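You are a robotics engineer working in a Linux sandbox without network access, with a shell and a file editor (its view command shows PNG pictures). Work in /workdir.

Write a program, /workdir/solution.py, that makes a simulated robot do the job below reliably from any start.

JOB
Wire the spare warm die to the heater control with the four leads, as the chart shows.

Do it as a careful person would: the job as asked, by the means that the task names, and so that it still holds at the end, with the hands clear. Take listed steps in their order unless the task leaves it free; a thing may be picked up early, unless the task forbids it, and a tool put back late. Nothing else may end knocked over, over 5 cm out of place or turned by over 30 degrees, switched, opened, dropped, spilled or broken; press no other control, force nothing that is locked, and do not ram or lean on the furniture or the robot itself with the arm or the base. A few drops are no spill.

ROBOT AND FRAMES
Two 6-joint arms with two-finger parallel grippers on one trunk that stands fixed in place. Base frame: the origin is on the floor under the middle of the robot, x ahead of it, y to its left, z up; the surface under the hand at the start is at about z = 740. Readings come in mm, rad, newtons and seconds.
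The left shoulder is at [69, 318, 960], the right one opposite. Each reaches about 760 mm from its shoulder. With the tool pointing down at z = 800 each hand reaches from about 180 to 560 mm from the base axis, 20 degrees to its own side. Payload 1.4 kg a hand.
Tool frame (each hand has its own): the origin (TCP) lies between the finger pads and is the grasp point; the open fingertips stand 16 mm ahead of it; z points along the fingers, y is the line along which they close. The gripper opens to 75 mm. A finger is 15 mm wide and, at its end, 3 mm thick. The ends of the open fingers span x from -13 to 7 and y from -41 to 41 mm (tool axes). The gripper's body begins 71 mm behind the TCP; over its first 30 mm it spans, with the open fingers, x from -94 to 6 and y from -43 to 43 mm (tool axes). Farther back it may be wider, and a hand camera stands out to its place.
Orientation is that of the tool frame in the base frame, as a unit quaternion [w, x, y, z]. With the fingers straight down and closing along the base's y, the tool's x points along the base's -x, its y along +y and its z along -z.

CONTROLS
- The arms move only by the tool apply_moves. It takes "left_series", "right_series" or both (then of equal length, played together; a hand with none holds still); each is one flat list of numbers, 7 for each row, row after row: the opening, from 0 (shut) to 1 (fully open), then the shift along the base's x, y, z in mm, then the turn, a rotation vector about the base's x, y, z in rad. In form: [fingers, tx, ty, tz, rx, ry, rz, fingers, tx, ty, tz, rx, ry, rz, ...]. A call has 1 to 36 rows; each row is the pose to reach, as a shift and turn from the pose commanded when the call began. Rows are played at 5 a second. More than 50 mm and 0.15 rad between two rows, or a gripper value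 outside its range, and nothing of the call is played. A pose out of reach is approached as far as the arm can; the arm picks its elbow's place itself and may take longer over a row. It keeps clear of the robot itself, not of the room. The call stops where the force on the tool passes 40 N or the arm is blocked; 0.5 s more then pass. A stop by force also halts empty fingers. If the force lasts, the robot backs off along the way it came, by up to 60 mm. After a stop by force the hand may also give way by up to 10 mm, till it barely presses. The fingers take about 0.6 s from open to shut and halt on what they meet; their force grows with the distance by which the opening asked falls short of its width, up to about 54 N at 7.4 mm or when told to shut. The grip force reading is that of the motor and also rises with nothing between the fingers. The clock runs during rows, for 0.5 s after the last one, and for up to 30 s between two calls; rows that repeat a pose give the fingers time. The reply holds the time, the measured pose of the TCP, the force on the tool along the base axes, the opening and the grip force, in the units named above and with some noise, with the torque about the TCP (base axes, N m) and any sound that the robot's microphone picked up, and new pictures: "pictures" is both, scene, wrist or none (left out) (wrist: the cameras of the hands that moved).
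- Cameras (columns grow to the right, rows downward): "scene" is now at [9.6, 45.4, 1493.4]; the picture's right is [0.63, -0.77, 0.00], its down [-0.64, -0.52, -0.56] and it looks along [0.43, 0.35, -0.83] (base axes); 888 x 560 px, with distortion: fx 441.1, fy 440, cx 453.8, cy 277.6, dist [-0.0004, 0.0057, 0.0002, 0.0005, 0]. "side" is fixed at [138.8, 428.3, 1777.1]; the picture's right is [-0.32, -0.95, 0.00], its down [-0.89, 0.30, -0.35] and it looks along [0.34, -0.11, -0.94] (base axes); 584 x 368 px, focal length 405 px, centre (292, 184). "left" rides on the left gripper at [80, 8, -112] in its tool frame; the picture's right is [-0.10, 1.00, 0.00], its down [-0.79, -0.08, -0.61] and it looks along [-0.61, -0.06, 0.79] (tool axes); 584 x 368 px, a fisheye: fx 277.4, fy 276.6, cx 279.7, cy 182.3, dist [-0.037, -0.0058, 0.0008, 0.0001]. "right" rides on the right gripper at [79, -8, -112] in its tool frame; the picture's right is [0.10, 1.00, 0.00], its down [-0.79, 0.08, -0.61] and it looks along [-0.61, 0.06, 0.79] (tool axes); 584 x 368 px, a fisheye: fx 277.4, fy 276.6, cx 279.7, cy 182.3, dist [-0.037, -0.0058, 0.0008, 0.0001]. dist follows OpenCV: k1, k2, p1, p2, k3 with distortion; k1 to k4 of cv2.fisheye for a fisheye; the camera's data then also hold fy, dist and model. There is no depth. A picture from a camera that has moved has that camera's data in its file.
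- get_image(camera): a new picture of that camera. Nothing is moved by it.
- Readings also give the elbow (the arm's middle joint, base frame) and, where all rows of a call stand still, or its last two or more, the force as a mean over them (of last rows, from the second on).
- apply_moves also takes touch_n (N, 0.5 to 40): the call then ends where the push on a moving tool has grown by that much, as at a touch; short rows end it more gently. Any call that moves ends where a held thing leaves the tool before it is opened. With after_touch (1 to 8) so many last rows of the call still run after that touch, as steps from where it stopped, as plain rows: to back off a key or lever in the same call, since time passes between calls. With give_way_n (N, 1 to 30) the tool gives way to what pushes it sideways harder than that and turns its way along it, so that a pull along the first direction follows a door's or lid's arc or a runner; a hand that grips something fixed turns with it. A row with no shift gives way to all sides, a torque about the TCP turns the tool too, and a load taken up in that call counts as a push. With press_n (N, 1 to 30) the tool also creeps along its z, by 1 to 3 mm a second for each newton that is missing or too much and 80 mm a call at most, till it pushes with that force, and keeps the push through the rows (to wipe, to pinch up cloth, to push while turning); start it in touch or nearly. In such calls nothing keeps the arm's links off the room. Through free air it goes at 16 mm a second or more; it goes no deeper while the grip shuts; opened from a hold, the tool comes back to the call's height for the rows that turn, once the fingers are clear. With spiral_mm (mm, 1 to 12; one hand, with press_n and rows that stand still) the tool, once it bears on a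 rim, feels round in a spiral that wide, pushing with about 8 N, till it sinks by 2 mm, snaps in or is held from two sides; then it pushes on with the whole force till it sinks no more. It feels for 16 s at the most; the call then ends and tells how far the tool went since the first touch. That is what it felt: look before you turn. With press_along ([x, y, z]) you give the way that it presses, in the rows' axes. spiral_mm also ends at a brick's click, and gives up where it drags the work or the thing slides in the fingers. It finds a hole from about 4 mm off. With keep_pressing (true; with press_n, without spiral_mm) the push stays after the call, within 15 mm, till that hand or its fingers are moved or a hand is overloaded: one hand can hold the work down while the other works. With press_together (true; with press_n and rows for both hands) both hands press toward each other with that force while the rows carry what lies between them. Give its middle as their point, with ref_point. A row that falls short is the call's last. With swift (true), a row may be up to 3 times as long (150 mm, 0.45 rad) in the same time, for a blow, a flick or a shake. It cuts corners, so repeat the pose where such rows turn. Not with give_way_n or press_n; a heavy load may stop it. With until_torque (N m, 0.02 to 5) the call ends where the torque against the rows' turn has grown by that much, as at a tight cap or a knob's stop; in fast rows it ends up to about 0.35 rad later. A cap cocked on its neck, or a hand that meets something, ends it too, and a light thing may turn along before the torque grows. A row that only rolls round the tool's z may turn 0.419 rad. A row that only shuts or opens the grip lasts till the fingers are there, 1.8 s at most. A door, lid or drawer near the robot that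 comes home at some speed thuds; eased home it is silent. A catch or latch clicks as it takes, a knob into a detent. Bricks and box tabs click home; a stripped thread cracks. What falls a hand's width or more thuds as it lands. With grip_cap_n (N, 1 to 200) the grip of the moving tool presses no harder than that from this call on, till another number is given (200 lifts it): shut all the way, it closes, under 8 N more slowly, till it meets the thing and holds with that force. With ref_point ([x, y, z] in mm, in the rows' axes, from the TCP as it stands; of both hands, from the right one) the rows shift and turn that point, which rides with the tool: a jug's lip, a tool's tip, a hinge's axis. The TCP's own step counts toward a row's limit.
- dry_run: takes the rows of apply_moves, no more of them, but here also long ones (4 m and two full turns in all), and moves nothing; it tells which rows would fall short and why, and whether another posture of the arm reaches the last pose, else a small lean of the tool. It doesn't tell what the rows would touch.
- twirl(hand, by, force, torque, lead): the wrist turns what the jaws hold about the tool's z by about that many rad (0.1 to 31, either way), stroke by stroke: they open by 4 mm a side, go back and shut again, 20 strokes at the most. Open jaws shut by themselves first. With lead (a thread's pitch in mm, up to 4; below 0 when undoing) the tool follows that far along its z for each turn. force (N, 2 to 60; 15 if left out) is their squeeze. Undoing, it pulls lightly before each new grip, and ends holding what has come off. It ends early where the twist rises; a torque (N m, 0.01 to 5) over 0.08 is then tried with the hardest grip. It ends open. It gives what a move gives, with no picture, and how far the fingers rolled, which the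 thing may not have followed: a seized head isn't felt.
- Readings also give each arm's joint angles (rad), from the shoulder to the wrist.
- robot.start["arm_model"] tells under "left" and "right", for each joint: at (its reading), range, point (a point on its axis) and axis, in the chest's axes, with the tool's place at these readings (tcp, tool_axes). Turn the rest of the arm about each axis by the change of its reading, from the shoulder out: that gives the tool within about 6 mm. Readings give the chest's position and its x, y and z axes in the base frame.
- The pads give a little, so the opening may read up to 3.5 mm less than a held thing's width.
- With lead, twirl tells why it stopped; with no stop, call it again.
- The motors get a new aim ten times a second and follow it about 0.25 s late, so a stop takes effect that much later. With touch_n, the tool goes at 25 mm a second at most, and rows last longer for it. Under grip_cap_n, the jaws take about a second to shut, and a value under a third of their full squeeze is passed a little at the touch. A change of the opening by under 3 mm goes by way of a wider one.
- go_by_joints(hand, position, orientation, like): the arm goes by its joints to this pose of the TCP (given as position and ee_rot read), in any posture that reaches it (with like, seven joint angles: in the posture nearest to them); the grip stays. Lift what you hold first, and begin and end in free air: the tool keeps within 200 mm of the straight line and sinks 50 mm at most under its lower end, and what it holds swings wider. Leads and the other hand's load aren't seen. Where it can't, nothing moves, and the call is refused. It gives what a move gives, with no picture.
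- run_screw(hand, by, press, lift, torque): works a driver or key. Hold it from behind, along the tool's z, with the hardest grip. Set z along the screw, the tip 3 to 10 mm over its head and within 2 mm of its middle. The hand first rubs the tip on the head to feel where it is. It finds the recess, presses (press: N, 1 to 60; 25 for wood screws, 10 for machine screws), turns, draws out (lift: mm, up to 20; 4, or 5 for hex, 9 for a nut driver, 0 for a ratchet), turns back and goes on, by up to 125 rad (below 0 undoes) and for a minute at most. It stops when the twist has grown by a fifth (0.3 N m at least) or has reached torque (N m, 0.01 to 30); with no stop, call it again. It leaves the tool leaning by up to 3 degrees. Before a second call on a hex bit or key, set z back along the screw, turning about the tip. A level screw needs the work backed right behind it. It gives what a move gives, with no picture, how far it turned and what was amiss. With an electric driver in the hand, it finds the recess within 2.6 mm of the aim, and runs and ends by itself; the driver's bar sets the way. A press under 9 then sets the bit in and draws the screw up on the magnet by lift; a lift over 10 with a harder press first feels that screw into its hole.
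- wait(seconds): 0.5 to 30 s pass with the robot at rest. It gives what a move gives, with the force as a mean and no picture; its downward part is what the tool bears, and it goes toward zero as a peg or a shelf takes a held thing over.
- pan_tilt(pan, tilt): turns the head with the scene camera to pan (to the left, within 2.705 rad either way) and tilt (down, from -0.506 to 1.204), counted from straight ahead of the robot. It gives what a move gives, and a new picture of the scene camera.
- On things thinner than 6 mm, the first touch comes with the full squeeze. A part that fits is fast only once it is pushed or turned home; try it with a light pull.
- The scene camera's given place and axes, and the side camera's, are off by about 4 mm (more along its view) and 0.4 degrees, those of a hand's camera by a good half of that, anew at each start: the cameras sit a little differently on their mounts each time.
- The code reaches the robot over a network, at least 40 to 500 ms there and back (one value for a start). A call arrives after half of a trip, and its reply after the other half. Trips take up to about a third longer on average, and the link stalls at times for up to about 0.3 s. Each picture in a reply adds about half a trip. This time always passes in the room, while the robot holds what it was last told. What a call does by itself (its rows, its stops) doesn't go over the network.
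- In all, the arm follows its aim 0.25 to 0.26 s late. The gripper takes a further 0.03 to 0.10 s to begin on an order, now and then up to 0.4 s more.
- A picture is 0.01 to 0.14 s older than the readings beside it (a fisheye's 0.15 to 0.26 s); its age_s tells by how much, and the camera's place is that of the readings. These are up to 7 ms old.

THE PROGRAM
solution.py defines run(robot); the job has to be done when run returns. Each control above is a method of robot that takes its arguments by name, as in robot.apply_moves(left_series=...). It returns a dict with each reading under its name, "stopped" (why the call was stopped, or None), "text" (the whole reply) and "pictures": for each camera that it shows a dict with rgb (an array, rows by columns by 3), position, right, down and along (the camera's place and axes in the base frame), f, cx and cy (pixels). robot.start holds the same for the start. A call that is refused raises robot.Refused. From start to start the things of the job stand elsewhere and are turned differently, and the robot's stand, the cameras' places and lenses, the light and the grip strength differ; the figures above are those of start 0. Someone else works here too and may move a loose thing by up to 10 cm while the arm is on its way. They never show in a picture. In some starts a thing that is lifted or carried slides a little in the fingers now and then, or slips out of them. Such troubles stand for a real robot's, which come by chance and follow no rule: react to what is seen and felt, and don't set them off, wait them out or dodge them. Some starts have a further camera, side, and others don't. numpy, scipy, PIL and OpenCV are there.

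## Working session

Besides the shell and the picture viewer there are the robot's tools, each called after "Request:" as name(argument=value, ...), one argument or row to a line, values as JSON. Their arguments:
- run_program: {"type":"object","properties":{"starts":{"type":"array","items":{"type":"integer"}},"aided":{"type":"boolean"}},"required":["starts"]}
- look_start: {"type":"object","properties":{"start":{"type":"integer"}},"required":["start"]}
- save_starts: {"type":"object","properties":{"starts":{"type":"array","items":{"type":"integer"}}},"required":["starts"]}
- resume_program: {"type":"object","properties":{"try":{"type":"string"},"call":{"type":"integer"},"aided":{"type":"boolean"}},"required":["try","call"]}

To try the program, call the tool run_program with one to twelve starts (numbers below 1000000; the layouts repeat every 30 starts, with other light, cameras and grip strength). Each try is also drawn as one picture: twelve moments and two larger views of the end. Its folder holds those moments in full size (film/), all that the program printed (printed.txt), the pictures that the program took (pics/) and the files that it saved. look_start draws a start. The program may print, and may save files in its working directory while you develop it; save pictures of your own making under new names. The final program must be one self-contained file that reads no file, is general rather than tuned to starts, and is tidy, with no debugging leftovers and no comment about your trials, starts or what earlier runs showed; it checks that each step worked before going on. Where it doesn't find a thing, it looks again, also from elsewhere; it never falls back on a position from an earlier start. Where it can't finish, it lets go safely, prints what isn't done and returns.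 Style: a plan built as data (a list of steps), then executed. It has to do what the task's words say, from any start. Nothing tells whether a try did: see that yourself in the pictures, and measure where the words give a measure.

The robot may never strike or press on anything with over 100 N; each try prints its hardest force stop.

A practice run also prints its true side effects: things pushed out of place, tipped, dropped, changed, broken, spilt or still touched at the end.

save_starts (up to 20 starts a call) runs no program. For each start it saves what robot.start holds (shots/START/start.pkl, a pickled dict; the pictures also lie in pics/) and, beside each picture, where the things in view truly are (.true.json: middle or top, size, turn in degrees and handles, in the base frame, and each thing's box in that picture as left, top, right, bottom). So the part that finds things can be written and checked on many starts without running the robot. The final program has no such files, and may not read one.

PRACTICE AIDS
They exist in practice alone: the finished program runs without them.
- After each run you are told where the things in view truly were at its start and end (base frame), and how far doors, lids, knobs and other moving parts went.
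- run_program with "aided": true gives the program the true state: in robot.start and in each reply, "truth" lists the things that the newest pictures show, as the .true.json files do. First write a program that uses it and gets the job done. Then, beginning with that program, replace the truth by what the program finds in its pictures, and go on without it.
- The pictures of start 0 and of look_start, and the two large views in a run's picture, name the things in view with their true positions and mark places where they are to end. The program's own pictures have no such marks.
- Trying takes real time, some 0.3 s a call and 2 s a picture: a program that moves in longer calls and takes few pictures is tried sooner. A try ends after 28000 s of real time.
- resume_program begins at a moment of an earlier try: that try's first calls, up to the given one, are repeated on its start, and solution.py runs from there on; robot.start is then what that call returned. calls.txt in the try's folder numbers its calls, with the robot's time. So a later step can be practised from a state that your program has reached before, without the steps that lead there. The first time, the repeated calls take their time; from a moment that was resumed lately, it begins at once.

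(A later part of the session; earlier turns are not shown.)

```bash
cd /workdir; dev/seg 026_start15 0 240 200
```

```text
[4] rig [437.1 275.8] 44.14788975654115 0.7366828
[5] chart 0 0.95 {'red': ('H1', 'C'), 'orange': ('H2', 'A'), 'green': ('T1', 'D'), 'blue': ('T2', 'B')}
[8]   calib [-120.  -60. -180.] (16, 11.8)
[10]   calib [ -80. -140.  105.] (8, 1.4)
[12]   calib [-120.  -60.  110.] (8, 3.5)
[14]   calib [-170.  100.  140.] (8, 1.0)
[16]   calib [-120. -140.  150.] (5, 0.2)
[18]   calib [ -80. -220. -180.] (21, 0.3)
[20]   calib [-170.  -60. -167.] (16, 0.5)
[22]   calib [-120.  100. -175.] (14, 0.8)
[24]   calib [-170.  -60. -150.] (7, 1.6)
[26]   calib [ -80.  100. -145.] (12, 1.3)
[28]   calib [ -80.  100. -132.] (13, 0.7)
[28] errors [-1.  -0.6  0.3  3.7 -1.2  2.5] [22.9 13.6  1.3  0.6 -3.  -1.6] [-0.2 -0.  -0. ]
[28] approach H1 1.69 10.0 20 22.0 6
[28] approach C 0.0 10.0 0 22.0 0
[28] approach H2 0.17 10.0 10 22.0 0
[28] approach A 0.0 10.0 0 22.0 0
[28] approach T1 0.0 10.0 0 42.0 0
[28] approach D 0.0 10.0 0 42.0 0
[28] approach T2 0.0 10.0 0 42.0 0
[28] approach B 0.0 10.0 0 42.0 0
[32] survey {'red': (2, 47), 'orange': (2, 52), 'green': (1, 39), 'blue': (2, 48)}
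[32]   CABLE green [-36. -84.  98.] -> [-170. -180.   98.] expect [-195. -258. -111.] [-54. 191.  93.] style 15 15 180 (1.1, 6.88, [82, 420]) plugs [array([ -27., -166.,  -86.])]
[35]      cable seen [ 1.  -0.3] 1
[36]      cable seen [-0.2 -0.2] 0
[38]      down [1.3 0.6 2.5]
[39]      shut 2.8
[48] survey {'red': (2, 48), 'orange': (2, 60), 'green': (2, 39), 'blue': (2, 36)}
[48]   MOVEPLUG green [-59. 209.  76.] -> [-210.   30. -164.] expect [-211.   30. -152.] [-110. -255.  -70.] style 0 0 180 (1.67, 5.44, [500, 1]) plugs [array([-109., -259.,  -74.]), array([-59., 209.
[52]      fits [0.95, 1.0, 0.93]
[52]      plug seen [ 3.4 -2.8 -3.1] 2 1.3 0.95
[53]      fits [0.92, 0.98, 0.92]
[53]      plug seen [0.3 0.4 0. ] -1 1.28 0.92
[55]      down [ 1.3 -4.4  6.1]
[56]      shut 13.2
[66] survey {'red': (2, 43), 'orange': (2, 57), 'green': (2, 43), 'blue': (2, 38)}
[66]   PLUG green [-216.   34. -164.] -> T1 style 37 0 0 (0.0, 0.0)
[70]      fits [0.98, 0.98, 0.95]
[70]      plug seen [-2.9 -3.3  0.3] 2 1.14 0.98
[71]      fits [0.9, 0.9, 0.75]
[71]      plug seen [ 1.5 -0.5  1.3] 0 0.97 0.9
[73]      down [-0.4 -1.3  3.4]
[74]      shut 12.8
[74]      held [ 0.3  0.1 -0.5] 0.92 roll 0
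[78]      refit [1.6 0.4 0.2] -1.7 1.0
[81]       push 0.0 [-30.    0.7   0.4] [0.2 0. ] ([339.0, 303.0, 786.0], 90)
[82]       push 0 [-27.1   1.9  -0.1] [-0.2 -0.3] ([340.0, 305.0, 785.0], 90)
[83]       push 0 [-24.    0.9  -1.3] [-1.3 -0.2] ([343.0, 307.0, 785.0], 90)
[84]       push 0 [-20.9   0.5  -0.6] [-1.9  0.6] ([346.0, 309.0, 785.0], 90)
[85]       push 0 [-19.3   0.5  -0.8] [-1.9  0.6] ([346.0, 310.0, 785.0], 90)
[86]       push 0 [-18.2   0.8  -1. ] [-1.9  0.6] ([347.0, 311.0, 785.0], 90)
[87]       push 3 [-15.5   0.8  -1.1] [-1.9  0.6] ([349.0, 312.0, 785.0], 90)
[88]       push 3 [-13.    0.6  -0.9] [-1.9  0.6] ([351.0, 314.0, 785.0], 90)
[89]       push 3 [-10.3   0.8  -1.2] [-1.9  0.6] ([353.0, 316.0, 785.0], 90)
[90]       push 3 [-10.1   0.9  -1.2] [-1.9  0.6] ([353.0, 316.0, 785.0], 90)
[91]       push 6 [-9.1  1.1 -0.9] [-1.9  0.6] ([353.0, 317.0, 785.0], 90)
[92]       push 9 [-7.9  1.3 -0.8] [-1.9  0.6] ([354.0, 317.0, 785.0], 90)
[93]       push 12 [-1.5  1.4 -0.1] [-1.9  0.6] ([359.0, 322.0, 785.0], 90)
[94]    .. heard: snap
[94]       push 10 [ 2.3  1.3 -1.1] [-1.9  0.6] ([361.0, 324.0, 785.0], 90)
[95]       push 12 [ 2.4  1.2 -1. ] [-1.9  0.6] ([361.0, 325.0, 785.0], 90)
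[96]       push 0 [ 0.5 -1.1 -0.8] [-1.9  0.6] ([361.0, 324.0, 785.0], 90)
[102] survey {'red': (2, 46), 'orange': (2, 55), 'green': (1, 44), 'blue': (2, 34)}
[102]   PLUG green [ -97. -258. -101.] -> D style 37 0 0 (0.0, 0.0)
[102] route risk 20.8
[106]      fits [0.73, 0.93, 0.8]
[106]      plug seen [ 1.7 -6.3 -2.8] 7 1.1 0.93
[107]      fits [0.48, 0.82, 0.6]
[107]      plug seen [ 0.2 -3.  -1.5] -2 0.97 0.82
[109]      down [-1.3  0.   4.6]
[110]      shut 13.2
[110]      held [-3.8  0.3  2.2] 0.54 roll 0
[113]      refit [-0.9 -0.   3.2] -5.2 0.95
[116]       push 0.0 [-30.4   0.3   1.2] [-0.3  0.6] ([537.0, 97.0, 787.0], 95)
[117]       push 0 [-26.6   1.3   0.5] [-0.5 -0.1] ([539.0, 101.0, 787.0], 95)
[118]       push 0 [-23.6   0.5   0.1] [-1.3 -0.4] ([541.0, 102.0, 786.0], 94)
[119]       push 0 [-22.9   0.5  -1.5] [-1.5 -0.5] ([542.0, 103.0, 785.0], 94)
[120]       push 3 [-14.2   2.1  -3.5] [-1.8  0.5] ([547.0, 109.0, 782.0], 95)
[121]       push 1 [-14.2   1.9  -3.8] [-1.8  0.5] ([547.0, 109.0, 783.0], 94)
[122]       push 4 [-13.1   2.3  -3.1] [-1.8  0.5] ([547.0, 109.0, 783.0], 94)
[123]       push 7 [-11.3   2.8  -2.9] [-1.8  0.5] ([548.0, 110.0, 783.0], 94)
[124]       push 7 [-11.1   3.2  -3.4] [-1.8  0.5] ([548.0, 110.0, 783.0], 94)
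[125]       push 10 [-8.9  3.4 -3.5] [-1.8  0.5] ([549.0, 111.0, 783.0], 94)
[126]       push 10 [-8.5  3.8 -3.5] [-1.8  0.5] ([549.0, 111.0, 783.0], 94)
[127]       push 13 [-3.9  3.9 -3.2] [-1.8  0.5] ([552.0, 114.0, 783.0], 94)
[128]       push 13 [-2.9  4.3 -3.1] [-1.8  0.5] ([553.0, 115.0, 783.0], 94)
[129]       push 16 [-1.6  4.7 -3.2] [-1.8  0.5] ([553.0, 115.0, 783.0], 94)
[130]       push 19 [-0.4  5.1 -2.6] [-1.8  0.5] ([553.0, 115.0, 783.0], 94)
[131]       push 22 [-0.3  6.2 -3.3] [-1.8  0.5] ([553.0, 115.0, 783.0], 94)
[132]       push 0 [-5.7  1.9 -3.6] [0. 0.] ([553.0, 115.0, 783.0], 93)
[133]       push -0.0 [-8.8 -0.2 -3.1] [0. 0.] ([553.0, 115.0, 783.0], 93)
[134]       push -0.0 [-9.1 -0.3 -3.1] [0. 0.] ([553.0, 115.0, 783.0], 94)
[135]       push -3.0 [-9.9 -0.8 -3.3] [0. 0.] ([553.0, 115.0, 783.0], 94)
[136]       push -6.0 [-11.9  -1.1  -3.7] [0. 0.] ([553.0, 115.0, 783.0], 94)
[137]       push -3.0 [-10.4  -1.1  -3.2] [0. 0.] ([553.0, 115.0, 783.0], 94)
[138]       push -6.0 [-11.3  -1.3  -3.9] [0. 0.] ([553.0, 115.0, 783.0], 94)
[139]       push -9.0 [-12.9  -1.6  -4. ] [0. 0.] ([553.0, 115.0, 783.0], 94)
[140]       push -4.5 [-11.1  -1.6  -3.2] [0. 0.] ([553.0, 115.0, 783.0], 94)
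[141]       push -7.5 [-12.4  -1.2  -3.9] [0. 0.] ([553.0, 115.0, 783.0], 94)
[142]       push -10.5 [-13.4  -1.6  -4.1] [0. 0.] ([553.0, 115.0, 783.0], 94)
[143]       push 0 [-9.3  0.4 -3.1] [0. 0.] ([553.0, 114.0, 783.0], 94)
[145] PRINT Setback: the green plug sticks in D
[149] survey {'red': (1, 50), 'orange': (2, 52), 'green': (1, 43), 'blue': (2, 34)}
[156]      shut 12.8
[157]       push 0.0 [-9.  -0.8  0.7] [0. 0.] ([553.0, 114.0, 784.0], 92)
[158]       push 0 [-8.7 -0.7  0.7] [0. 0.] ([553.0, 115.0, 784.0], 92)
[159]       push 3 [-7.9  0.5  0.7] [0. 0.] ([553.0, 115.0, 784.0], 92)
[160]       push 6 [-6.9  1.2  1. ] [0. 0.] ([553.0, 115.0, 784.0], 92)
[161]       push 9 [-6.   1.6  1.1] [0. 0.] ([553.0, 115.0, 784.0], 92)
[162]       push 12 [-4.3  2.4  1.2] [0. 0.] ([554.0, 115.0, 784.0], 92)
[163]       push 12 [-4.1  2.5  1.2] [0. 0.] ([554.0, 116.0, 784.0], 92)
[164]       push 15 [-2.3  2.8  1.6] [0. 0.] ([554.0, 116.0, 784.0], 92)
[165]       push 15 [-2.1  3.6  1. ] [0. 0.] ([555.0, 116.0, 784.0], 92)
[166]       push 18 [5.  3.9 1.3] [0. 0.] ([559.0, 121.0, 784.0], 92)
[167]       push 16 [5.  3.7 1.3] [0. 0.] ([560.0, 121.0, 784.0], 92)
[168]       push 19 [7.7 4.2 1.7] [0. 0.] ([561.0, 122.0, 784.0], 92)
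[169]       push 19 [7.8 4.3 1.7] [0. 0.] ([561.0, 122.0, 784.0], 92)
[170]    .. heard: snap
[170]       push 22 [9.6 4.6 1.8] [0. 0.] ([562.0, 124.0, 784.0], 92)
[171]       push 15 [7.9 3.  1.8] [0. 0.] ([562.0, 124.0, 784.0], 92)
[172]       push 0 [ 2.  -1.2  1.4] [0. 0.] ([562.0, 124.0, 784.0], 92)
[178] survey {'red': (2, 43), 'orange': (2, 57), 'green': (0, 42), 'blue': (2, 33)}
[178]   PLUG red [ 21. 298.  76.] -> H1 style 37 -13 -24 (1.82, 0.0)
[180]      fits [0.96, 0.92, 0.88]
[180]      plug seen [ 1.6  7.6 -1.9] 3 1.29 0.96
[181]      fits [0.96, 0.76, 0.8]
[181]      plug seen [0.1 1.2 0. ] 0 1.2 0.96
[183]      down [1.2 1.2 5. ]
[184]      shut 13.2
[184]      held [ 1.  -0.2 -1.1] 0.88 roll 20
[184] route risk 19.3
[187]      refit [-0.6  0.5  0.5] -6.6 0.95
[190]       push 0.0 [-9.7 -0.6 -0.1] [-1.5 -0.1] ([279.0, 373.0, 785.0], 94)
[191]       push 0 [-5.  -1.6  0.1] [-1.2  0. ] ([282.0, 377.0, 785.0], 94)
[192]       push 0 [-3.5  0.1 -2. ] [-0.2 -0.1] ([280.0, 380.0, 783.0], 93)
[193]       push 3 [-2.7  0.5 -2.1] [-0.3  1.1] ([281.0, 381.0, 783.0], 94)
[194]       push 6 [-2.   0.2 -1.9] [-0.6  2.4] ([282.0, 382.0, 783.0], 94)
[195]       push 9 [-1.1  0.5 -2.3] [-0.7  3.5] ([282.0, 382.0, 784.0], 93)
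[196]       push 12 [-0.5  0.1 -2.4] [-0.7  3.5] ([283.0, 383.0, 784.0], 93)
[197]       push 15 [ 1.5  0.1 -2.4] [-0.7  3.5] ([284.0, 384.0, 784.0], 93)
[198]       push 15 [ 1.5  0.1 -2.4] [-0.7  3.5] ([284.0, 384.0, 784.0], 93)
[199]       push 18 [ 1.5 -0.  -2.2] [-0.7  3.5] ([284.0, 384.0, 784.0], 94)
[200]       push 21 [ 1.7  0.1 -2.4] [-0.7  3.5] ([284.0, 384.0, 784.0], 94)
[201]       push 0 [ 1.4 -0.9 -1.7] [0. 0.] ([284.0, 384.0, 784.0], 94)
[202]       push -0.0 [ 0.1 -1.  -1.3] [0. 0.] ([284.0, 383.0, 783.0], 95)
[203]    .. left hand out of reach, approached as far as the arm can: row 3 (row 3: the arm would meet the robot's body; short by 7.0 mm and 0.035 rad)
[203]       push -3.0 [-0.6 -0.3 -1.4] [0. 0.] ([285.0, 383.0, 783.0], 95)
[204]    .. left hand out of reach, approached as far as the arm can: row 1 (row 1: the arm would meet the robot's body; short by 7.0 mm and 0.017 rad)
[204]       push -6.0 [ 0.2 -0.6 -0.9] [0. 0.] ([285.0, 383.0, 783.0], 95)
[205]    .. left hand out of reach, approached as far as the arm can: row 1 (row 1: the arm would meet the robot's body; short by 8.0 mm and 0.035 rad)
[205]       push -9.0 [ 0.8 -1.1 -0.5] [0. 0.] ([285.0, 383.0, 783.0], 95)
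[206]    .. left hand out of reach, approached as far as the arm can: row 1 (row 1: the arm would meet the robot's body; short by 7.0 mm and 0.017 rad)
[206]       push -12.0 [ 1.5 -1.5 -0.2] [0. 0.] ([285.0, 383.0, 783.0], 95)
[207]    !! stopped stopped in row 10 (left hand): the force on the tool passed its limit at 44 N (the readings are from after the stop); the commanded pose is now the measured one
[207]    .. heard: snap
[207]       push 0 [ 3.4  0.4 -1.7] [0. 0.] ([285.0, 386.0, 783.0], 94)
[209] PRINT Setback: the red plug sticks in H1
[209] route risk 15.8
[213] survey {'red': (2, 47), 'orange': (2, 59), 'green': (0, 41), 'blue': (2, 36)}
[220]      shut 12.8
[221]       push 0.0 [0.8 0.1 0.7] [0. 0.] ([285.0, 385.0, 783.0], 94)
[222]       push 3.0 [0.6 0.1 0.4] [0. 0.] ([285.0, 385.0, 783.0], 95)
[223]       push 6.0 [ 0.7 -0.2  0.3] [0. 0.] ([285.0, 385.0, 783.0], 95)
[224]       push 9.0 [ 1.  -0.2  0.6] [0. 0.] ([285.0, 385.0, 783.0], 94)
[225]       push 12.0 [ 0.8 -0.1 -0.4] [0. 0.] ([285.0, 385.0, 783.0], 94)
[226]       push 15.0 [ 0.9 -0.   0. ] [0. 0.] ([285.0, 385.0, 783.0], 95)
[227]       push 18.0 [ 1.1 -0.3 -0.1] [0. 0.] ([285.0, 385.0, 783.0], 95)
[228]       push 21.0 [ 0.8 -0.3 -0.5] [0. 0.] ([285.0, 385.0, 783.0], 95)
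[229]       push 0 [ 0.4 -1.1  0.8] [0. 0.] ([285.0, 385.0, 783.0], 95)
[230]       push -0.0 [-0.2 -1.   0.8] [0. 0.] ([286.0, 384.0, 783.0], 96)
[231]    .. left hand out of reach, approached as far as the arm can: row 3 (row 3: the arm would meet the robot's body; short by 8.0 mm and 0.035 rad)
[231]       push -3.0 [-0.6 -1.   1.1] [0. 0.] ([286.0, 384.0, 783.0], 96)
[232]    .. left hand out of reach, approached as far as the arm can: row 1 (row 1: the arm would meet the robot's body; short by 6.0 mm and 0.017 rad)
[232]       push -6.0 [-0.  -1.4  1.5] [0. 0.] ([286.0, 384.0, 783.0], 96)
[233]    .. left hand out of reach, approached as far as the arm can: row 1 (row 1: the arm would meet the robot's body; short by 6.0 mm and 0.017 rad)
[233]       push -9.0 [ 0.6 -1.8  1.9] [0. 0.] ([286.0, 384.0, 783.0], 96)
[234]    .. left hand out of reach, approached as far as the arm can: row 1 (row 1: the arm would meet the robot's body; short by 6.0 mm and 0.017 rad)
[234]       push -12.0 [ 1.3 -2.3  2.3] [0. 0.] ([286.0, 384.0, 783.0], 96)
[235]    !! stopped stopped in row 10 (left hand): the force on the tool passed its limit at 45 N (the readings are from after the stop); the commanded pose is now the measured one
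[235]       push 0 [ 0.8 -0.1  0.4] [0. 0.] ([285.0, 386.0, 783.0], 95)
[237] route risk 14.7
```

View /workdir/runs/026_start15/film.png

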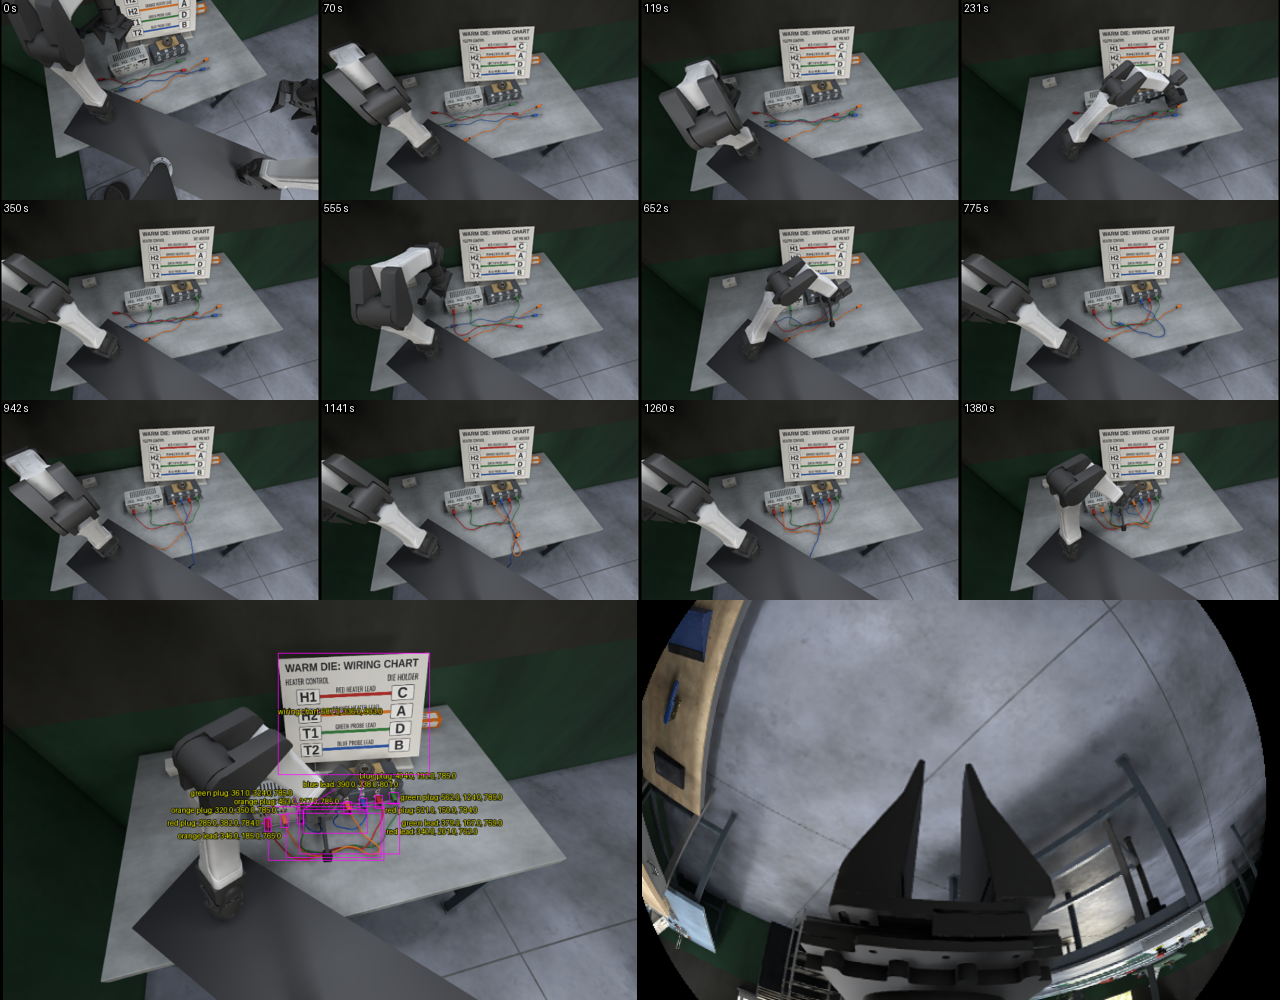

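```bash
cd /workdir; dev/seg 026_start15 237 701 220 | grep -v "push \|fits\|seen\|down\|shut"; cat dev/tools.py; cat dev/maps.py; cat tmp/q4.py
```

```text
[237] route risk 14.7
[241] survey {'red': (1, 45), 'orange': (2, 55), 'green': (0, 41), 'blue': (2, 39)}
[241]   CABLE red [-68.  34.  80.] -> [-170.   60.   65.] expect [-94. -86. -91.] style 15 0 180 (0.86, 3.04, [181]) plugs [array([ -99., -144.,  -95.])]
[259] survey {'red': (1, 43), 'orange': (2, 51), 'green': (0, 40), 'blue': (2, 45)}
[259]   CABLE red [-102.   52.   82.] -> [-110.  120.   67.] expect [-138. -106.  -98.] style 15 0 180 (1.72, 2.15, [229]) plugs [array([-144., -171.,  -89.])]
[277] survey {'red': (1, 47), 'orange': (2, 51), 'green': (0, 43), 'blue': (2, 42)}
[277]   CABLE red [-136.  -98.   77.] -> [-170. -120.   77.] expect [-185. -158. -109.] style 15 0 180 (0.76, 0.6, [41]) plugs [array([-146., -138., -101.])]
[294] survey {'red': (1, 44), 'orange': (2, 53), 'green': (0, 40), 'blue': (2, 44)}
[294]   PLUG red [-176. -156. -104.] -> C style 37 0 0 (0.0, 0.0)
[302]      held [ 4.8  1.1 -0.3] 0.92 roll 0
[305]      refit [ 2.1 -0.7  0. ] -4.0 0.97
[317]    .. heard: snap
[325] survey {'red': (0, 46), 'orange': (2, 46), 'green': (0, 43), 'blue': (2, 40)}
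[325]   PLUG blue [-131. -272.  -95.] -> B style 37 0 0 (0.0, 0.0)
[325] route risk 20.8
[333]      held [ 1.7  0.7 -0.4] 0.92 roll 0
[336]      refit [ 1.2 -0.2  0. ] -0.2 1.0
[351]    .. heard: snap
[359] survey {'red': (0, 43), 'orange': (2, 51), 'green': (0, 43), 'blue': (1, 39)}
[359]   MOVEPLUG blue [-72. 270. 100.] -> [-190. -120.   10.] expect [-189. -121.  -43.] style 0 23 -25 (1.87, 1.8, [1]) plugs [array([-72., 270., 100.])]
[360] route refused 20
[360] route risk 21.3
[362]    !! stopped stopped in row 20 (left hand): the arm was blocked (arm near the robot's body); the commanded pose is now the measured one
[362] PRINT Setback: the arm did not get where it was sent
[365] survey {'red': (0, 44), 'orange': (2, 52), 'green': (0, 41), 'blue': (1, 42)}
[365]   MOVEPLUG blue [-72. 270. 100.] -> [-190.  -90.  -20.] expect [-190.  -91.  -60.] style 0 23 -25 (3.07, 1.91, [1]) plugs [array([-72., 270., 100.])]
[366] route refused 20
[366] route risk 21.3
[367] route refused 35
[367] route risk 40.0
[368] route refused 55
[368] PRINT Setback: the robot's own body is in the way
[368]   CABLE blue [-81.  85.  46.] -> [-170. -120.   46.] expect [-99.  60.  72.] style 0 0 180 (0.96, 4.21, [195]) plugs [array([-72., 270., 100.])]
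[378]    off [-16.4  31.9   1.9]
[387] survey {'red': (0, 46), 'orange': (2, 54), 'green': (0, 39), 'blue': (1, 43)}
[387]   CABLE blue [-186.  -34.   37.] -> [-210.  -90.   37.] expect [-119.   60.   52.] style 15 0 180 (0.8, 3.39, [177]) plugs [array([-81., 105.,  49.])]
[405] survey {'red': (0, 44), 'orange': (2, 49), 'green': (0, 38), 'blue': (1, 46)}
[405]   CABLE blue [-190.  -58.   66.] -> [-250.  -60.   66.] expect [-140.   17.   47.] style 15 0 180 (0.45, 3.23, [137]) plugs [array([-111.,   52.,   55.])]
[422] survey {'red': (0, 44), 'orange': (2, 45), 'green': (0, 39), 'blue': (1, 46)}
[422]   CABLE blue [-198.   -6.   22.] -> [-230.  -90.  -53.] expect [-187. -131.  -36.] style 0 0 0 (0.39, 0.81, [60]) plugs [array([-146.,   23.,   37.])]
[439] survey {'red': (0, 44), 'orange': (2, 50), 'green': (0, 41), 'blue': (1, 45)}
[439]   MOVEPLUG blue [-209.  -15.   34.] -> [-210. -120.  -11.] expect [-209. -120.  -26.] style 15 0 180 (0.09, 0.69, [1]) plugs [array([-209.,  -15.,   34.])]
[457] survey {'red': (0, 45), 'orange': (2, 51), 'green': (0, 42), 'blue': (1, 33)}
[457] PRINT Could not plug in the blue lead: it is put off
[457]   PLUG orange [ -77. -321.  -77.] -> A style 37 0 0 (0.0, 0.0)
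[457] route risk 31.9
[461]    off [1.1 1.1 8.7]
[466]      held [-0.5  1.2  0.5] 0.85 roll 0
[469]      refit [ 1.  -0.7 -0.2] -2.2 1.0
[479]    .. heard: snap
[487] survey {'red': (0, 42), 'orange': (0, 42), 'green': (0, 43), 'blue': (0, 27)}
[487]   CABLE orange [-210.  -20.  119.] -> [-130. -180.  119.] expect [-214.   58.   92.] style 0 0 180 (0.88, 4.86, [257]) plugs []
[499] route risk 32.9
[503] survey {'red': (0, 44), 'orange': (1, 53), 'green': (0, 40), 'blue': (0, 29)}
[503]   MOVEPLUG orange [-230.   74.   70.] -> [-130. -210.   -5.] expect [-129. -211.  -33.] style 0 -23 180 (0.66, 1.27, [1]) plugs [array([-230.,   74.,   70.])]
[517] route risk 22.0
[522] survey {'red': (0, 46), 'orange': (1, 57), 'green': (0, 38), 'blue': (0, 27)}
[522]   CABLE orange [-250. -206.   96.] -> [-190.   30.   66.] expect [-187. -100.  -68.] style 15 0 180 (0.53, 3.75, [138]) plugs [array([-144., -143.,   10.])]
[522] route risk 16.3
[540] survey {'red': (0, 48), 'orange': (1, 52), 'green': (0, 41), 'blue': (0, 28)}
[540]   CABLE orange [-154.  -26.  103.] -> [-170.  -90.  103.] expect [-171. -149. -100.] style 15 0 180 (0.25, 0.67, [60]) plugs [array([-150.,  -85.,  -95.])]
[540] route risk 15.6
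[556] survey {'red': (0, 46), 'orange': (1, 54), 'green': (0, 40), 'blue': (0, 28)}
[556]   PLUG orange [-149. -133.  -83.] -> H2 style 37 0 0 (0.68, 0.68)
[563]      held [-4.4  0.6 -0.5] 0.71 roll 10
[566]      refit [-1.2 -0.   0.6] 9.8 0.74
[566] PRINT Setback: the orange plug has slid in the fingers
[575] survey {'red': (0, 45), 'orange': (1, 46), 'green': (0, 38), 'blue': (0, 23)}
[575]   PLUG orange [-222. -128.  -50.] -> H2 style 37 0 -35 (1.8, 1.11)
[582]      held [ 5.4  1.2 -1.6] 0.5 roll 10
[585]      refit [ 3.5 -0.8 -0.4] 1.0 1.0
[585] PRINT Setback: the orange plug has slid in the fingers
[594] survey {'red': (0, 41), 'orange': (1, 53), 'green': (0, 35), 'blue': (0, 25)}
[594]   PLUG orange [-88.  22. -26.] -> H2 style 37 0 12 (0.14, 0.0)
[601]      held [ 1.8 -0.1 -1.3] 0.95 roll 10
[603]      refit [-1.2  0.2  1.6] 0.3 1.0
[616]    .. heard: snap
[624] survey {'red': (0, 44), 'orange': (0, 53), 'green': (0, 42), 'blue': (0, 27)}
[624]   CABLE blue [-276.  -72.  169.] -> [-110.   90.  124.] expect [-298.  -29. -164.] style 0 0 180 (0.75, 5.73, [226]) plugs []
[640] survey {'red': (0, 44), 'orange': (0, 52), 'green': (0, 39), 'blue': (0, 30)}
[640]   CABLE blue [-218.  -16.  146.] -> [-110. -150.  101.] expect [-294.   44.  139.] style 0 0 180 (1.29, 5.87, [268]) plugs []
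[649]    off [-21.   13.5   6. ]
[653] route risk 23.5
[658] survey {'red': (0, 38), 'orange': (0, 42), 'green': (0, 29), 'blue': (0, 31)}
[658]   CABLE blue [-270.  -34.  169.] -> [-110. -180.  124.] expect [-265.  -64.  149.] style 0 15 180 (1.5, 4.58, [194]) plugs []
[661]    off [ 6.  -4.7  2.3]
[671] route risk 36.4
[675] survey {'red': (0, 42), 'orange': (0, 45), 'green': (0, 29), 'blue': (1, 42)}
[675]   PLUG blue [-275.  -27. -179.] -> T2 style 37 0 0 (0.0, 0.0)
[683]      held [-4.1  0.2  3.1] 0.95 roll 0
[688]      refit [1.9 0.3 0. ] -3.6 0.98
import glob, json, pickle, sys, os
import numpy as np, cv2
np.set_printoptions(precision=2, suppress=True, linewidth=170)
def lib(*parts):
    fs=sorted(glob.glob('/workdir/src/*.py'))
    if parts: fs=[f for f in fs if os.path.basename(f)[0] in parts]
    src=''.join(open(f).read() for f in fs+['/workdir/dev/harness.py']); open('/workdir/tmp/sol_lib.py','w').write(src)
    sys.path.insert(0,'/workdir/tmp'); import sol_lib; return sol_lib
def start(s): return pickle.load(open(f'/workdir/shots/{s}/start.pkl','rb'))
def truth_of(s):
    th={}
    for f in glob.glob(f'/workdir/shots/{s}/pics/*.true.json'):
        for t in json.load(open(f))['things']: th[(t['name'],tuple(t['centre']))]=t
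    return list(th.values())
def true_plugs(S,things):
    """colour -> list of body poses (flat), from the truth"""
    out={}
    for c in S.PIN:
        lead=[t for t in things if t['name']==c+' lead']; out[c]=[]
        for t in things:
            if t['name']==c+' plug' and lead:
                p=np.array(t['centre']); e=np.array(lead[0]['corners']); e=e[np.argmin(np.linalg.norm(e-p,axis=1))]
                d=p-e; d[2]=0; d/=np.linalg.norm(d)+1e-9; p=p+d*(1 if S.PIN[c]==10 else -9)
                out[c].append(S.flat_pose(*p,np.arctan2(d[1],d[0])))
    return out
def draw_plug(S,im,view,plug,colour,k=1,off=(0,0),c=(0,255,255)):
    import itertools
    P=S.carry(plug,np.array(list(itertools.product((-1,1),repeat=3)))*S.BODY); uv=(view.project(P)-off+.5)*k-.5
    for i in range(8):
        for b in (1,2,4):
            if i&b==0: cv2.line(im,tuple((uv[i]*16).astype(int)),tuple((uv[i|b]*16).astype(int)),c,1,cv2.LINE_AA,4)
    uv=(view.project(S.carry(plug,[[14,0,0],[14+S.PIN[colour],0,0],[-14,0,0],[-26,0,0]]))-off+.5)*k-.5
    for a in (0,2): cv2.line(im,tuple((uv[a]*16).astype(int)),tuple((uv[a+1]*16).astype(int)),(255,0,255),1,cv2.LINE_AA,4)
def crop_plug(S,view,plug,colour,r=40,k=4,more=()):
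    u,v=view.project(plug[:3,3]).round().astype(int)
    im=cv2.getRectSubPix(view.rgb,(2*r+1,2*r+1),(float(u),float(v)))[:,:,::-1]; im=cv2.resize(im,None,fx=k,fy=k,interpolation=cv2.INTER_CUBIC)
    draw_plug(S,im,view,plug,colour,k,(u-r,v-r))
    for m in more: draw_plug(S,im,view,m,colour,k,(u-r,v-r),(255,255,255))
    return im[::-1,::-1].copy() if view.fisheye else im
def sheet(ims,cols,name='/workdir/tmp/a.png'):
    ims=list(ims)
    while len(ims)%cols: ims.append(ims[0]*0)
    cv2.imwrite(name,np.vstack([np.hstack(ims[i:i+cols]) for i in range(0,len(ims),cols)]))
def label(im,t,y=14): cv2.putText(im,t,(3,y),0,.45,(0,255,255),1,cv2.LINE_AA); return im
def entries(run):
    f=open(glob.glob(f'/workdir/runs/{run}/log.pkl')[0],'rb')
    while True:
        try: yield pickle.load(f)
        except EOFError: return
class Fake:
    def __init__(s,start): s.start=start
def plan_map(S,view,plan,moves=(),k=0.8,half=(470,215),cx=-105):
    """top-down picture in the rig's frame with what was found, and moves"""
    im,_=S.bench_map(view,view.rgb,4,S.carry(plan.rig,(cx,0,0)),half,k,S.yaw_of(plan.rig)); im=im[:,:,::-1].copy()
    def px(z):
        l=(z-S.spot(plan.rig[:3,3]))*np.exp(-1j*S.yaw_of(plan.rig)); return int((half[0]-l.imag)*k),int((half[1]-l.real+cx)*k)
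    C={'red':(0,0,255),'orange':(0,160,255),'green':(0,200,0),'blue':(255,80,0)}
    for c,L in plan.leads.items():
        for z in L.spots: cv2.circle(im,px(z),1,(0,0,0),-1)
        for p in L.plugs: cv2.arrowedLine(im,px(S.spot(p[:3,3])),px(S.spot(S.carry(p,(35,0,0)))),(255,255,255),1,cv2.LINE_AA,tipLength=.3)
    for g,t in moves:
        z=S.spot(g.target[:3,3]); cv2.circle(im,px(z),8,C[g.colour],2)
        if not isinstance(t,str):
            cv2.line(im,px(z),px(z-30*np.exp(1j*S.yaw_of(g.target))),(0,0,0),2); w=S.spot(t.target[:3,3])
            cv2.arrowedLine(im,px(z),px(w),C[g.colour],1,cv2.LINE_AA,tipLength=.05); cv2.line(im,px(w),px(w-30*np.exp(1j*S.yaw_of(t.target))),(0,0,0),2)
            e,h=t.expected; cv2.arrowedLine(im,px(e),px(e+35*np.exp(1j*h)),C[g.colour],3,cv2.LINE_AA,tipLength=.3)
    return im
WIRING={'red':('H1','C'),'orange':('H2','A'),'green':('T1','D'),'blue':('T2','B')}
def state(S,run,upto):
    """planner and arm as they were after call upto; and the log entries by call"""
    log={}
    for n,t,d in entries(run):
        if n>upto+12: break
        if t=='start': arm=S.Arm(Fake(d),'left')
        elif t=='survey':
            if n<=upto: sv=d
        else:
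            log[n]=(t,)+d
            if n<=upto and 'left_position' in d[1] and t!='dry_run': arm.take(d[1]); arm.aim=arm.reading
    arm.errors=sv[1]; p=S.Planner(arm,sv[0],WIRING); p.seated=sv[2]
    return p,arm,log
"""maps.py run from to [cols]: top-down maps of the surveys with the moves that followed"""
import sys,re; sys.path.insert(0,'/workdir/dev')
from tools import *
S=lib(); DEG=S.DEG
run,lo,hi=sys.argv[1],int(sys.argv[2]),int(sys.argv[3]); cols=int(sys.argv[4]) if len(sys.argv)>4 else 3
lines={}
for l in open(f'/workdir/runs/{run}/debug.txt'):
    m=re.match(r'\[(\d+)\]\s+(PLUG|CABLE|MOVEPLUG) (\w+) (.*)',l)
    if m: lines[int(m.group(1))]=m.groups()[1:]
ims=[]; k=0.62 if cols>2 else .85; half=(400,235); cx=int(os.environ.get("CX",-85)); half=(400,235) if cx==-85 else (400,270)
C={'red':(0,0,255),'orange':(0,160,255),'green':(0,200,0),'blue':(255,80,0)}
for n,tag,d in entries(run):
    if n>hi: break
    if tag=='pan_tilt': view=S.View(d[1]['pictures']['scene'])
    if tag=='survey' and n>=lo and (n in lines or '-a' in sys.argv):
        rig=d[0]; im,_=S.bench_map(view,view.rgb,4,S.carry(rig,(cx,0,0)),half,k,S.yaw_of(rig)); im=im[:,:,::-1].copy()
        px=lambda x,y:(int((half[0]-y)*k),int((half[1]-x+cx)*k))
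        t=str(n)
        if n in lines:
            kind,c,rest=lines[n]; A=[np.array(a.split(),float) for a in re.findall(r'\[([-\d. ]+)\]',rest)]; t+=' '+kind+' '+c
            sk=int(re.search(r'style \S+ \S+ (\S+)',rest).group(1)) if 'style' in rest else 0
            def hand(a,col): cv2.circle(im,px(*a[:2]),6,col,2); cv2.line(im,px(*a[:2]),px(a[0]-35*np.cos((a[2]+sk)*DEG),a[1]-35*np.sin((a[2]+sk)*DEG)),(0,0,0),2)
            hand(A[0],C[c])
            if kind!='PLUG':
                hand(A[1],(255,255,255)); cv2.arrowedLine(im,px(*A[0][:2]),px(*A[1][:2]),(255,255,255),1,cv2.LINE_AA,tipLength=.05); e=A[2]
                cv2.arrowedLine(im,px(*e[:2]),px(e[0]+40*np.cos(e[2]*DEG),e[1]+40*np.sin(e[2]*DEG)),(255,0,255),2,cv2.LINE_AA,tipLength=.3)
        ims.append(label(im,t))
sheet(ims,cols)
import sys; sys.path.insert(0,'dev')
from tools import *
run=sys.argv[1]; want=[int(a) for a in sys.argv[2:]]; ims=[]
for n,tag,d in entries(run):
    if n>max(want): break
    if tag in('apply_moves','get_image','pan_tilt') and n in want and d[1].get('pictures'):
        k,p=list(d[1]['pictures'].items())[0]; im=p['rgb'][:,:,::-1]; ims.append(label(cv2.resize(im,(666,420),interpolation=cv2.INTER_AREA if k=='scene' else cv2.INTER_CUBIC),str(n)))
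sheet(ims,2 if len(ims)<=4 else 3)
```

```bash
cd /workdir; python3 dev/maps.py 026_start15 359 680 3 -a
```

```text
(no output)
```

View /workdir/tmp/a.png

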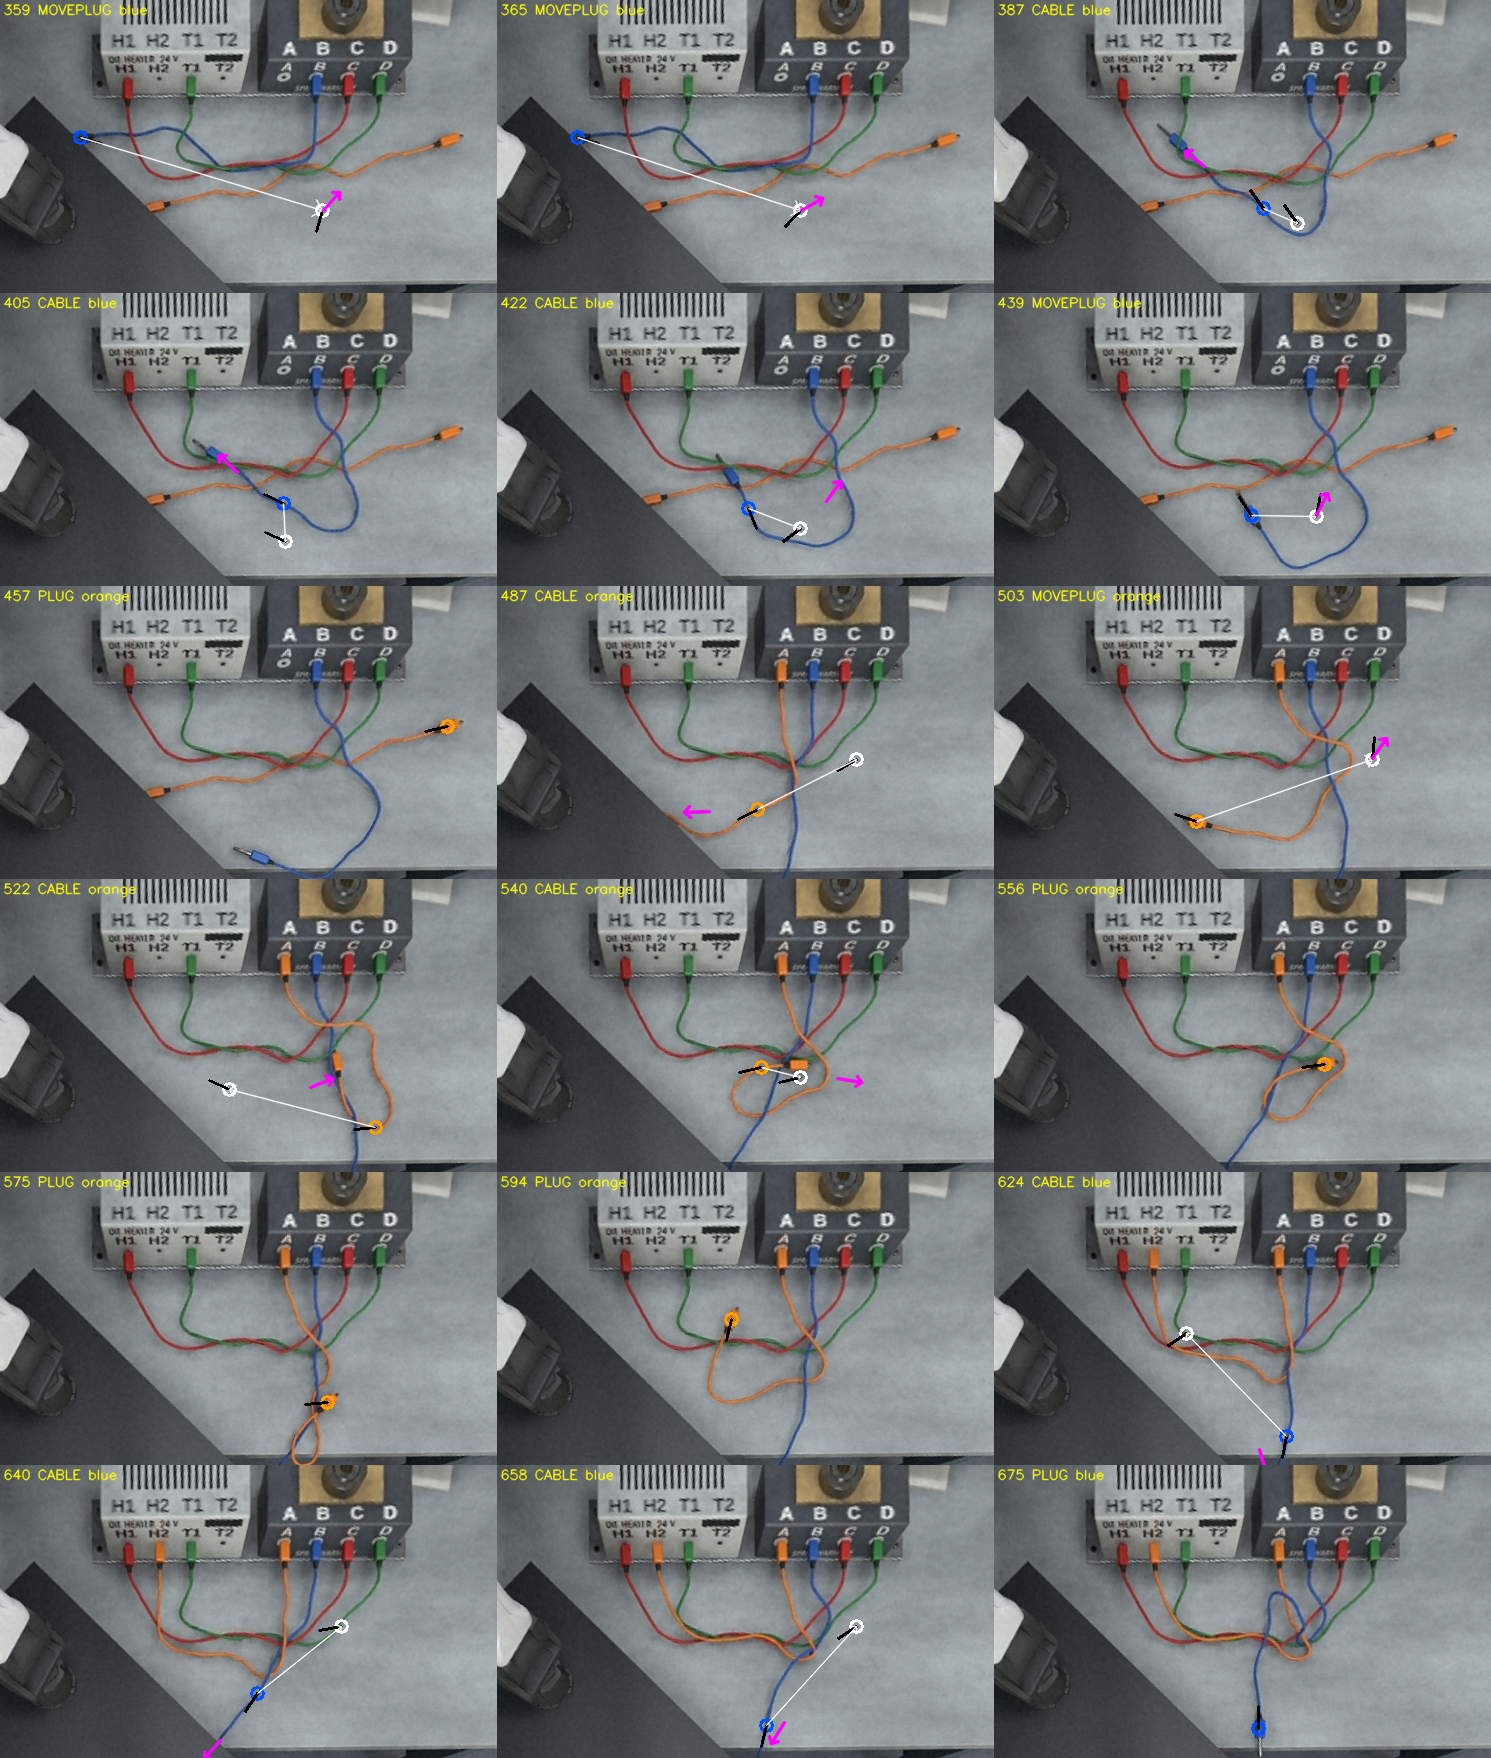

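```bash
cd /workdir; python3 dev/maps.py 026_start5 233 565 3 -a; dev/seg 026_start5 233 345 200
```

```text
[233] survey {'red': (0, 43), 'orange': (2, 43), 'green': (0, 43), 'blue': (0, 19)}
[233]   CABLE blue [-244.   56. -143.] -> [-130.  180. -128.] expect [-251.  -44. -104.] style 0 0 180 (1.26, 3.71, [260]) plugs []
[235]      cable seen [ 0.7 -2.2] 5
[236]      cable seen [-0.8 -0.6] 2
[238]      down [ 0.6 -0.6  4. ]
[239]      shut 2.7
[247] survey {'red': (0, 41), 'orange': (2, 45), 'green': (0, 48), 'blue': (1, 13)}
[247]   CABLE blue [-246.   38.   86.] -> [-210.  -60.  116.] expect [-188. -124.  -73.] style 0 0 180 (1.94, 0.84, [68]) plugs [array([-254.,  -30.,  -99.])]
[250]      cable seen [-1.1  1. ] 1
[251]      cable seen [ 2.  -0.1] 0
[253]      down [0.  1.3 7.6]
[254]      shut 2.5
[264] survey {'red': (0, 43), 'orange': (2, 42), 'green': (0, 45), 'blue': (0, 19)}
[264]   CABLE blue [-218.  118.   53.] -> [-70. -90.  83.] expect [-259.  104.  146.] style 15 0 0 (0.77, 4.76, [273]) plugs []
[266]      cable seen [ 1.7 -1.2] 3
[267]      cable seen [-0.1  1.3] 0
[269]      down [-0.8  0.2  3.8]
[270]      shut 2.9
[279] survey {'red': (0, 42), 'orange': (2, 42), 'green': (0, 42), 'blue': (0, 30)}
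[279]   CABLE blue [-200. -282.   93.] -> [-170. -270.  108.] expect [-138. -295.  -44.] style 15 0 180 (0.21, 0.34, [41]) plugs []
[283]      cable seen [ 2.9 -3.2] -6
[284]      cable seen [-1. -1.] 0
[286]      down [-2.1 -8.8 14.2]
[287]      shut 0.0
[287] PRINT Setback: the blue lead is not properly in the fingers
[294] survey {'red': (0, 45), 'orange': (2, 44), 'green': (0, 40), 'blue': (0, 28)}
[294]   CABLE blue [-210. -270.   84.] -> [-190. -240.   99.] expect [-160. -282.  -59.] style 15 0 180 (0.24, 0.43, [54]) plugs []
[298]      cable seen [ 3.1 -0.5] -2
[299]      cable seen [ 0.4 -0.2] -2
[301]      down [-2.6 -9.7 14. ]
[302]    !! stopped stopped in row 2 (left hand): the held thing left the tool; the commanded pose is now the measured one
[302]    .. stopped in row 2 (left hand): the held thing left the tool; the commanded pose is now the measured one
[302]      shut 0.0
[302] PRINT Setback: the blue lead is not properly in the fingers
[309] survey {'red': (0, 45), 'orange': (2, 43), 'green': (0, 42), 'blue': (0, 28)}
[309]   CABLE blue [-200. -282.  101.] -> [-170. -270.  116.] expect [-145. -300.  -60.] style 15 0 180 (1.4, 0.38, [41]) plugs []
[313]      cable seen [ 3.5 -0.2] -15
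[314]      cable seen [-1.  1.] -2
[316]      down [-3.4 -9.1 13.8]
[317]    !! stopped stopped in row 2 (left hand): the held thing left the tool; the commanded pose is now the measured one
[317]    .. stopped in row 2 (left hand): the held thing left the tool; the commanded pose is now the measured one
[317]      shut 0.0
[317] PRINT Setback: the blue lead is not properly in the fingers
[324] survey {'red': (0, 45), 'orange': (2, 41), 'green': (0, 40), 'blue': (0, 29)}
[324]   CABLE blue [-198. -204.   88.] -> [-210. -150.   88.] expect [-199. -262.  -84.] style 15 0 180 (0.87, 1.11, [115]) plugs []
[328]      cable seen [-0.4  0.1] 2
[329]      cable seen [0.2 0.9] -2
[331]      down [0.4 2.5 3.2]
[332]      shut 2.5
[342] survey {'red': (0, 47), 'orange': (1, 41), 'green': (0, 44), 'blue': (0, 23)}
[342] PRINT Could not plug in the blue lead: it is put off
[342]   PLUG orange [-205.  243.   75.] -> H2 style 37 0 0 (0.0, 0.0)
[344]      fits [1.0, 1.0, 0.93]
[344]      plug seen [ 0.1 -1.5  2.8] -1 1.26 1.0
[345]      fits [1.0, 1.0, 0.89]
[345]      plug seen [0.2 1.  2.3] 0 1.1 1.0
```

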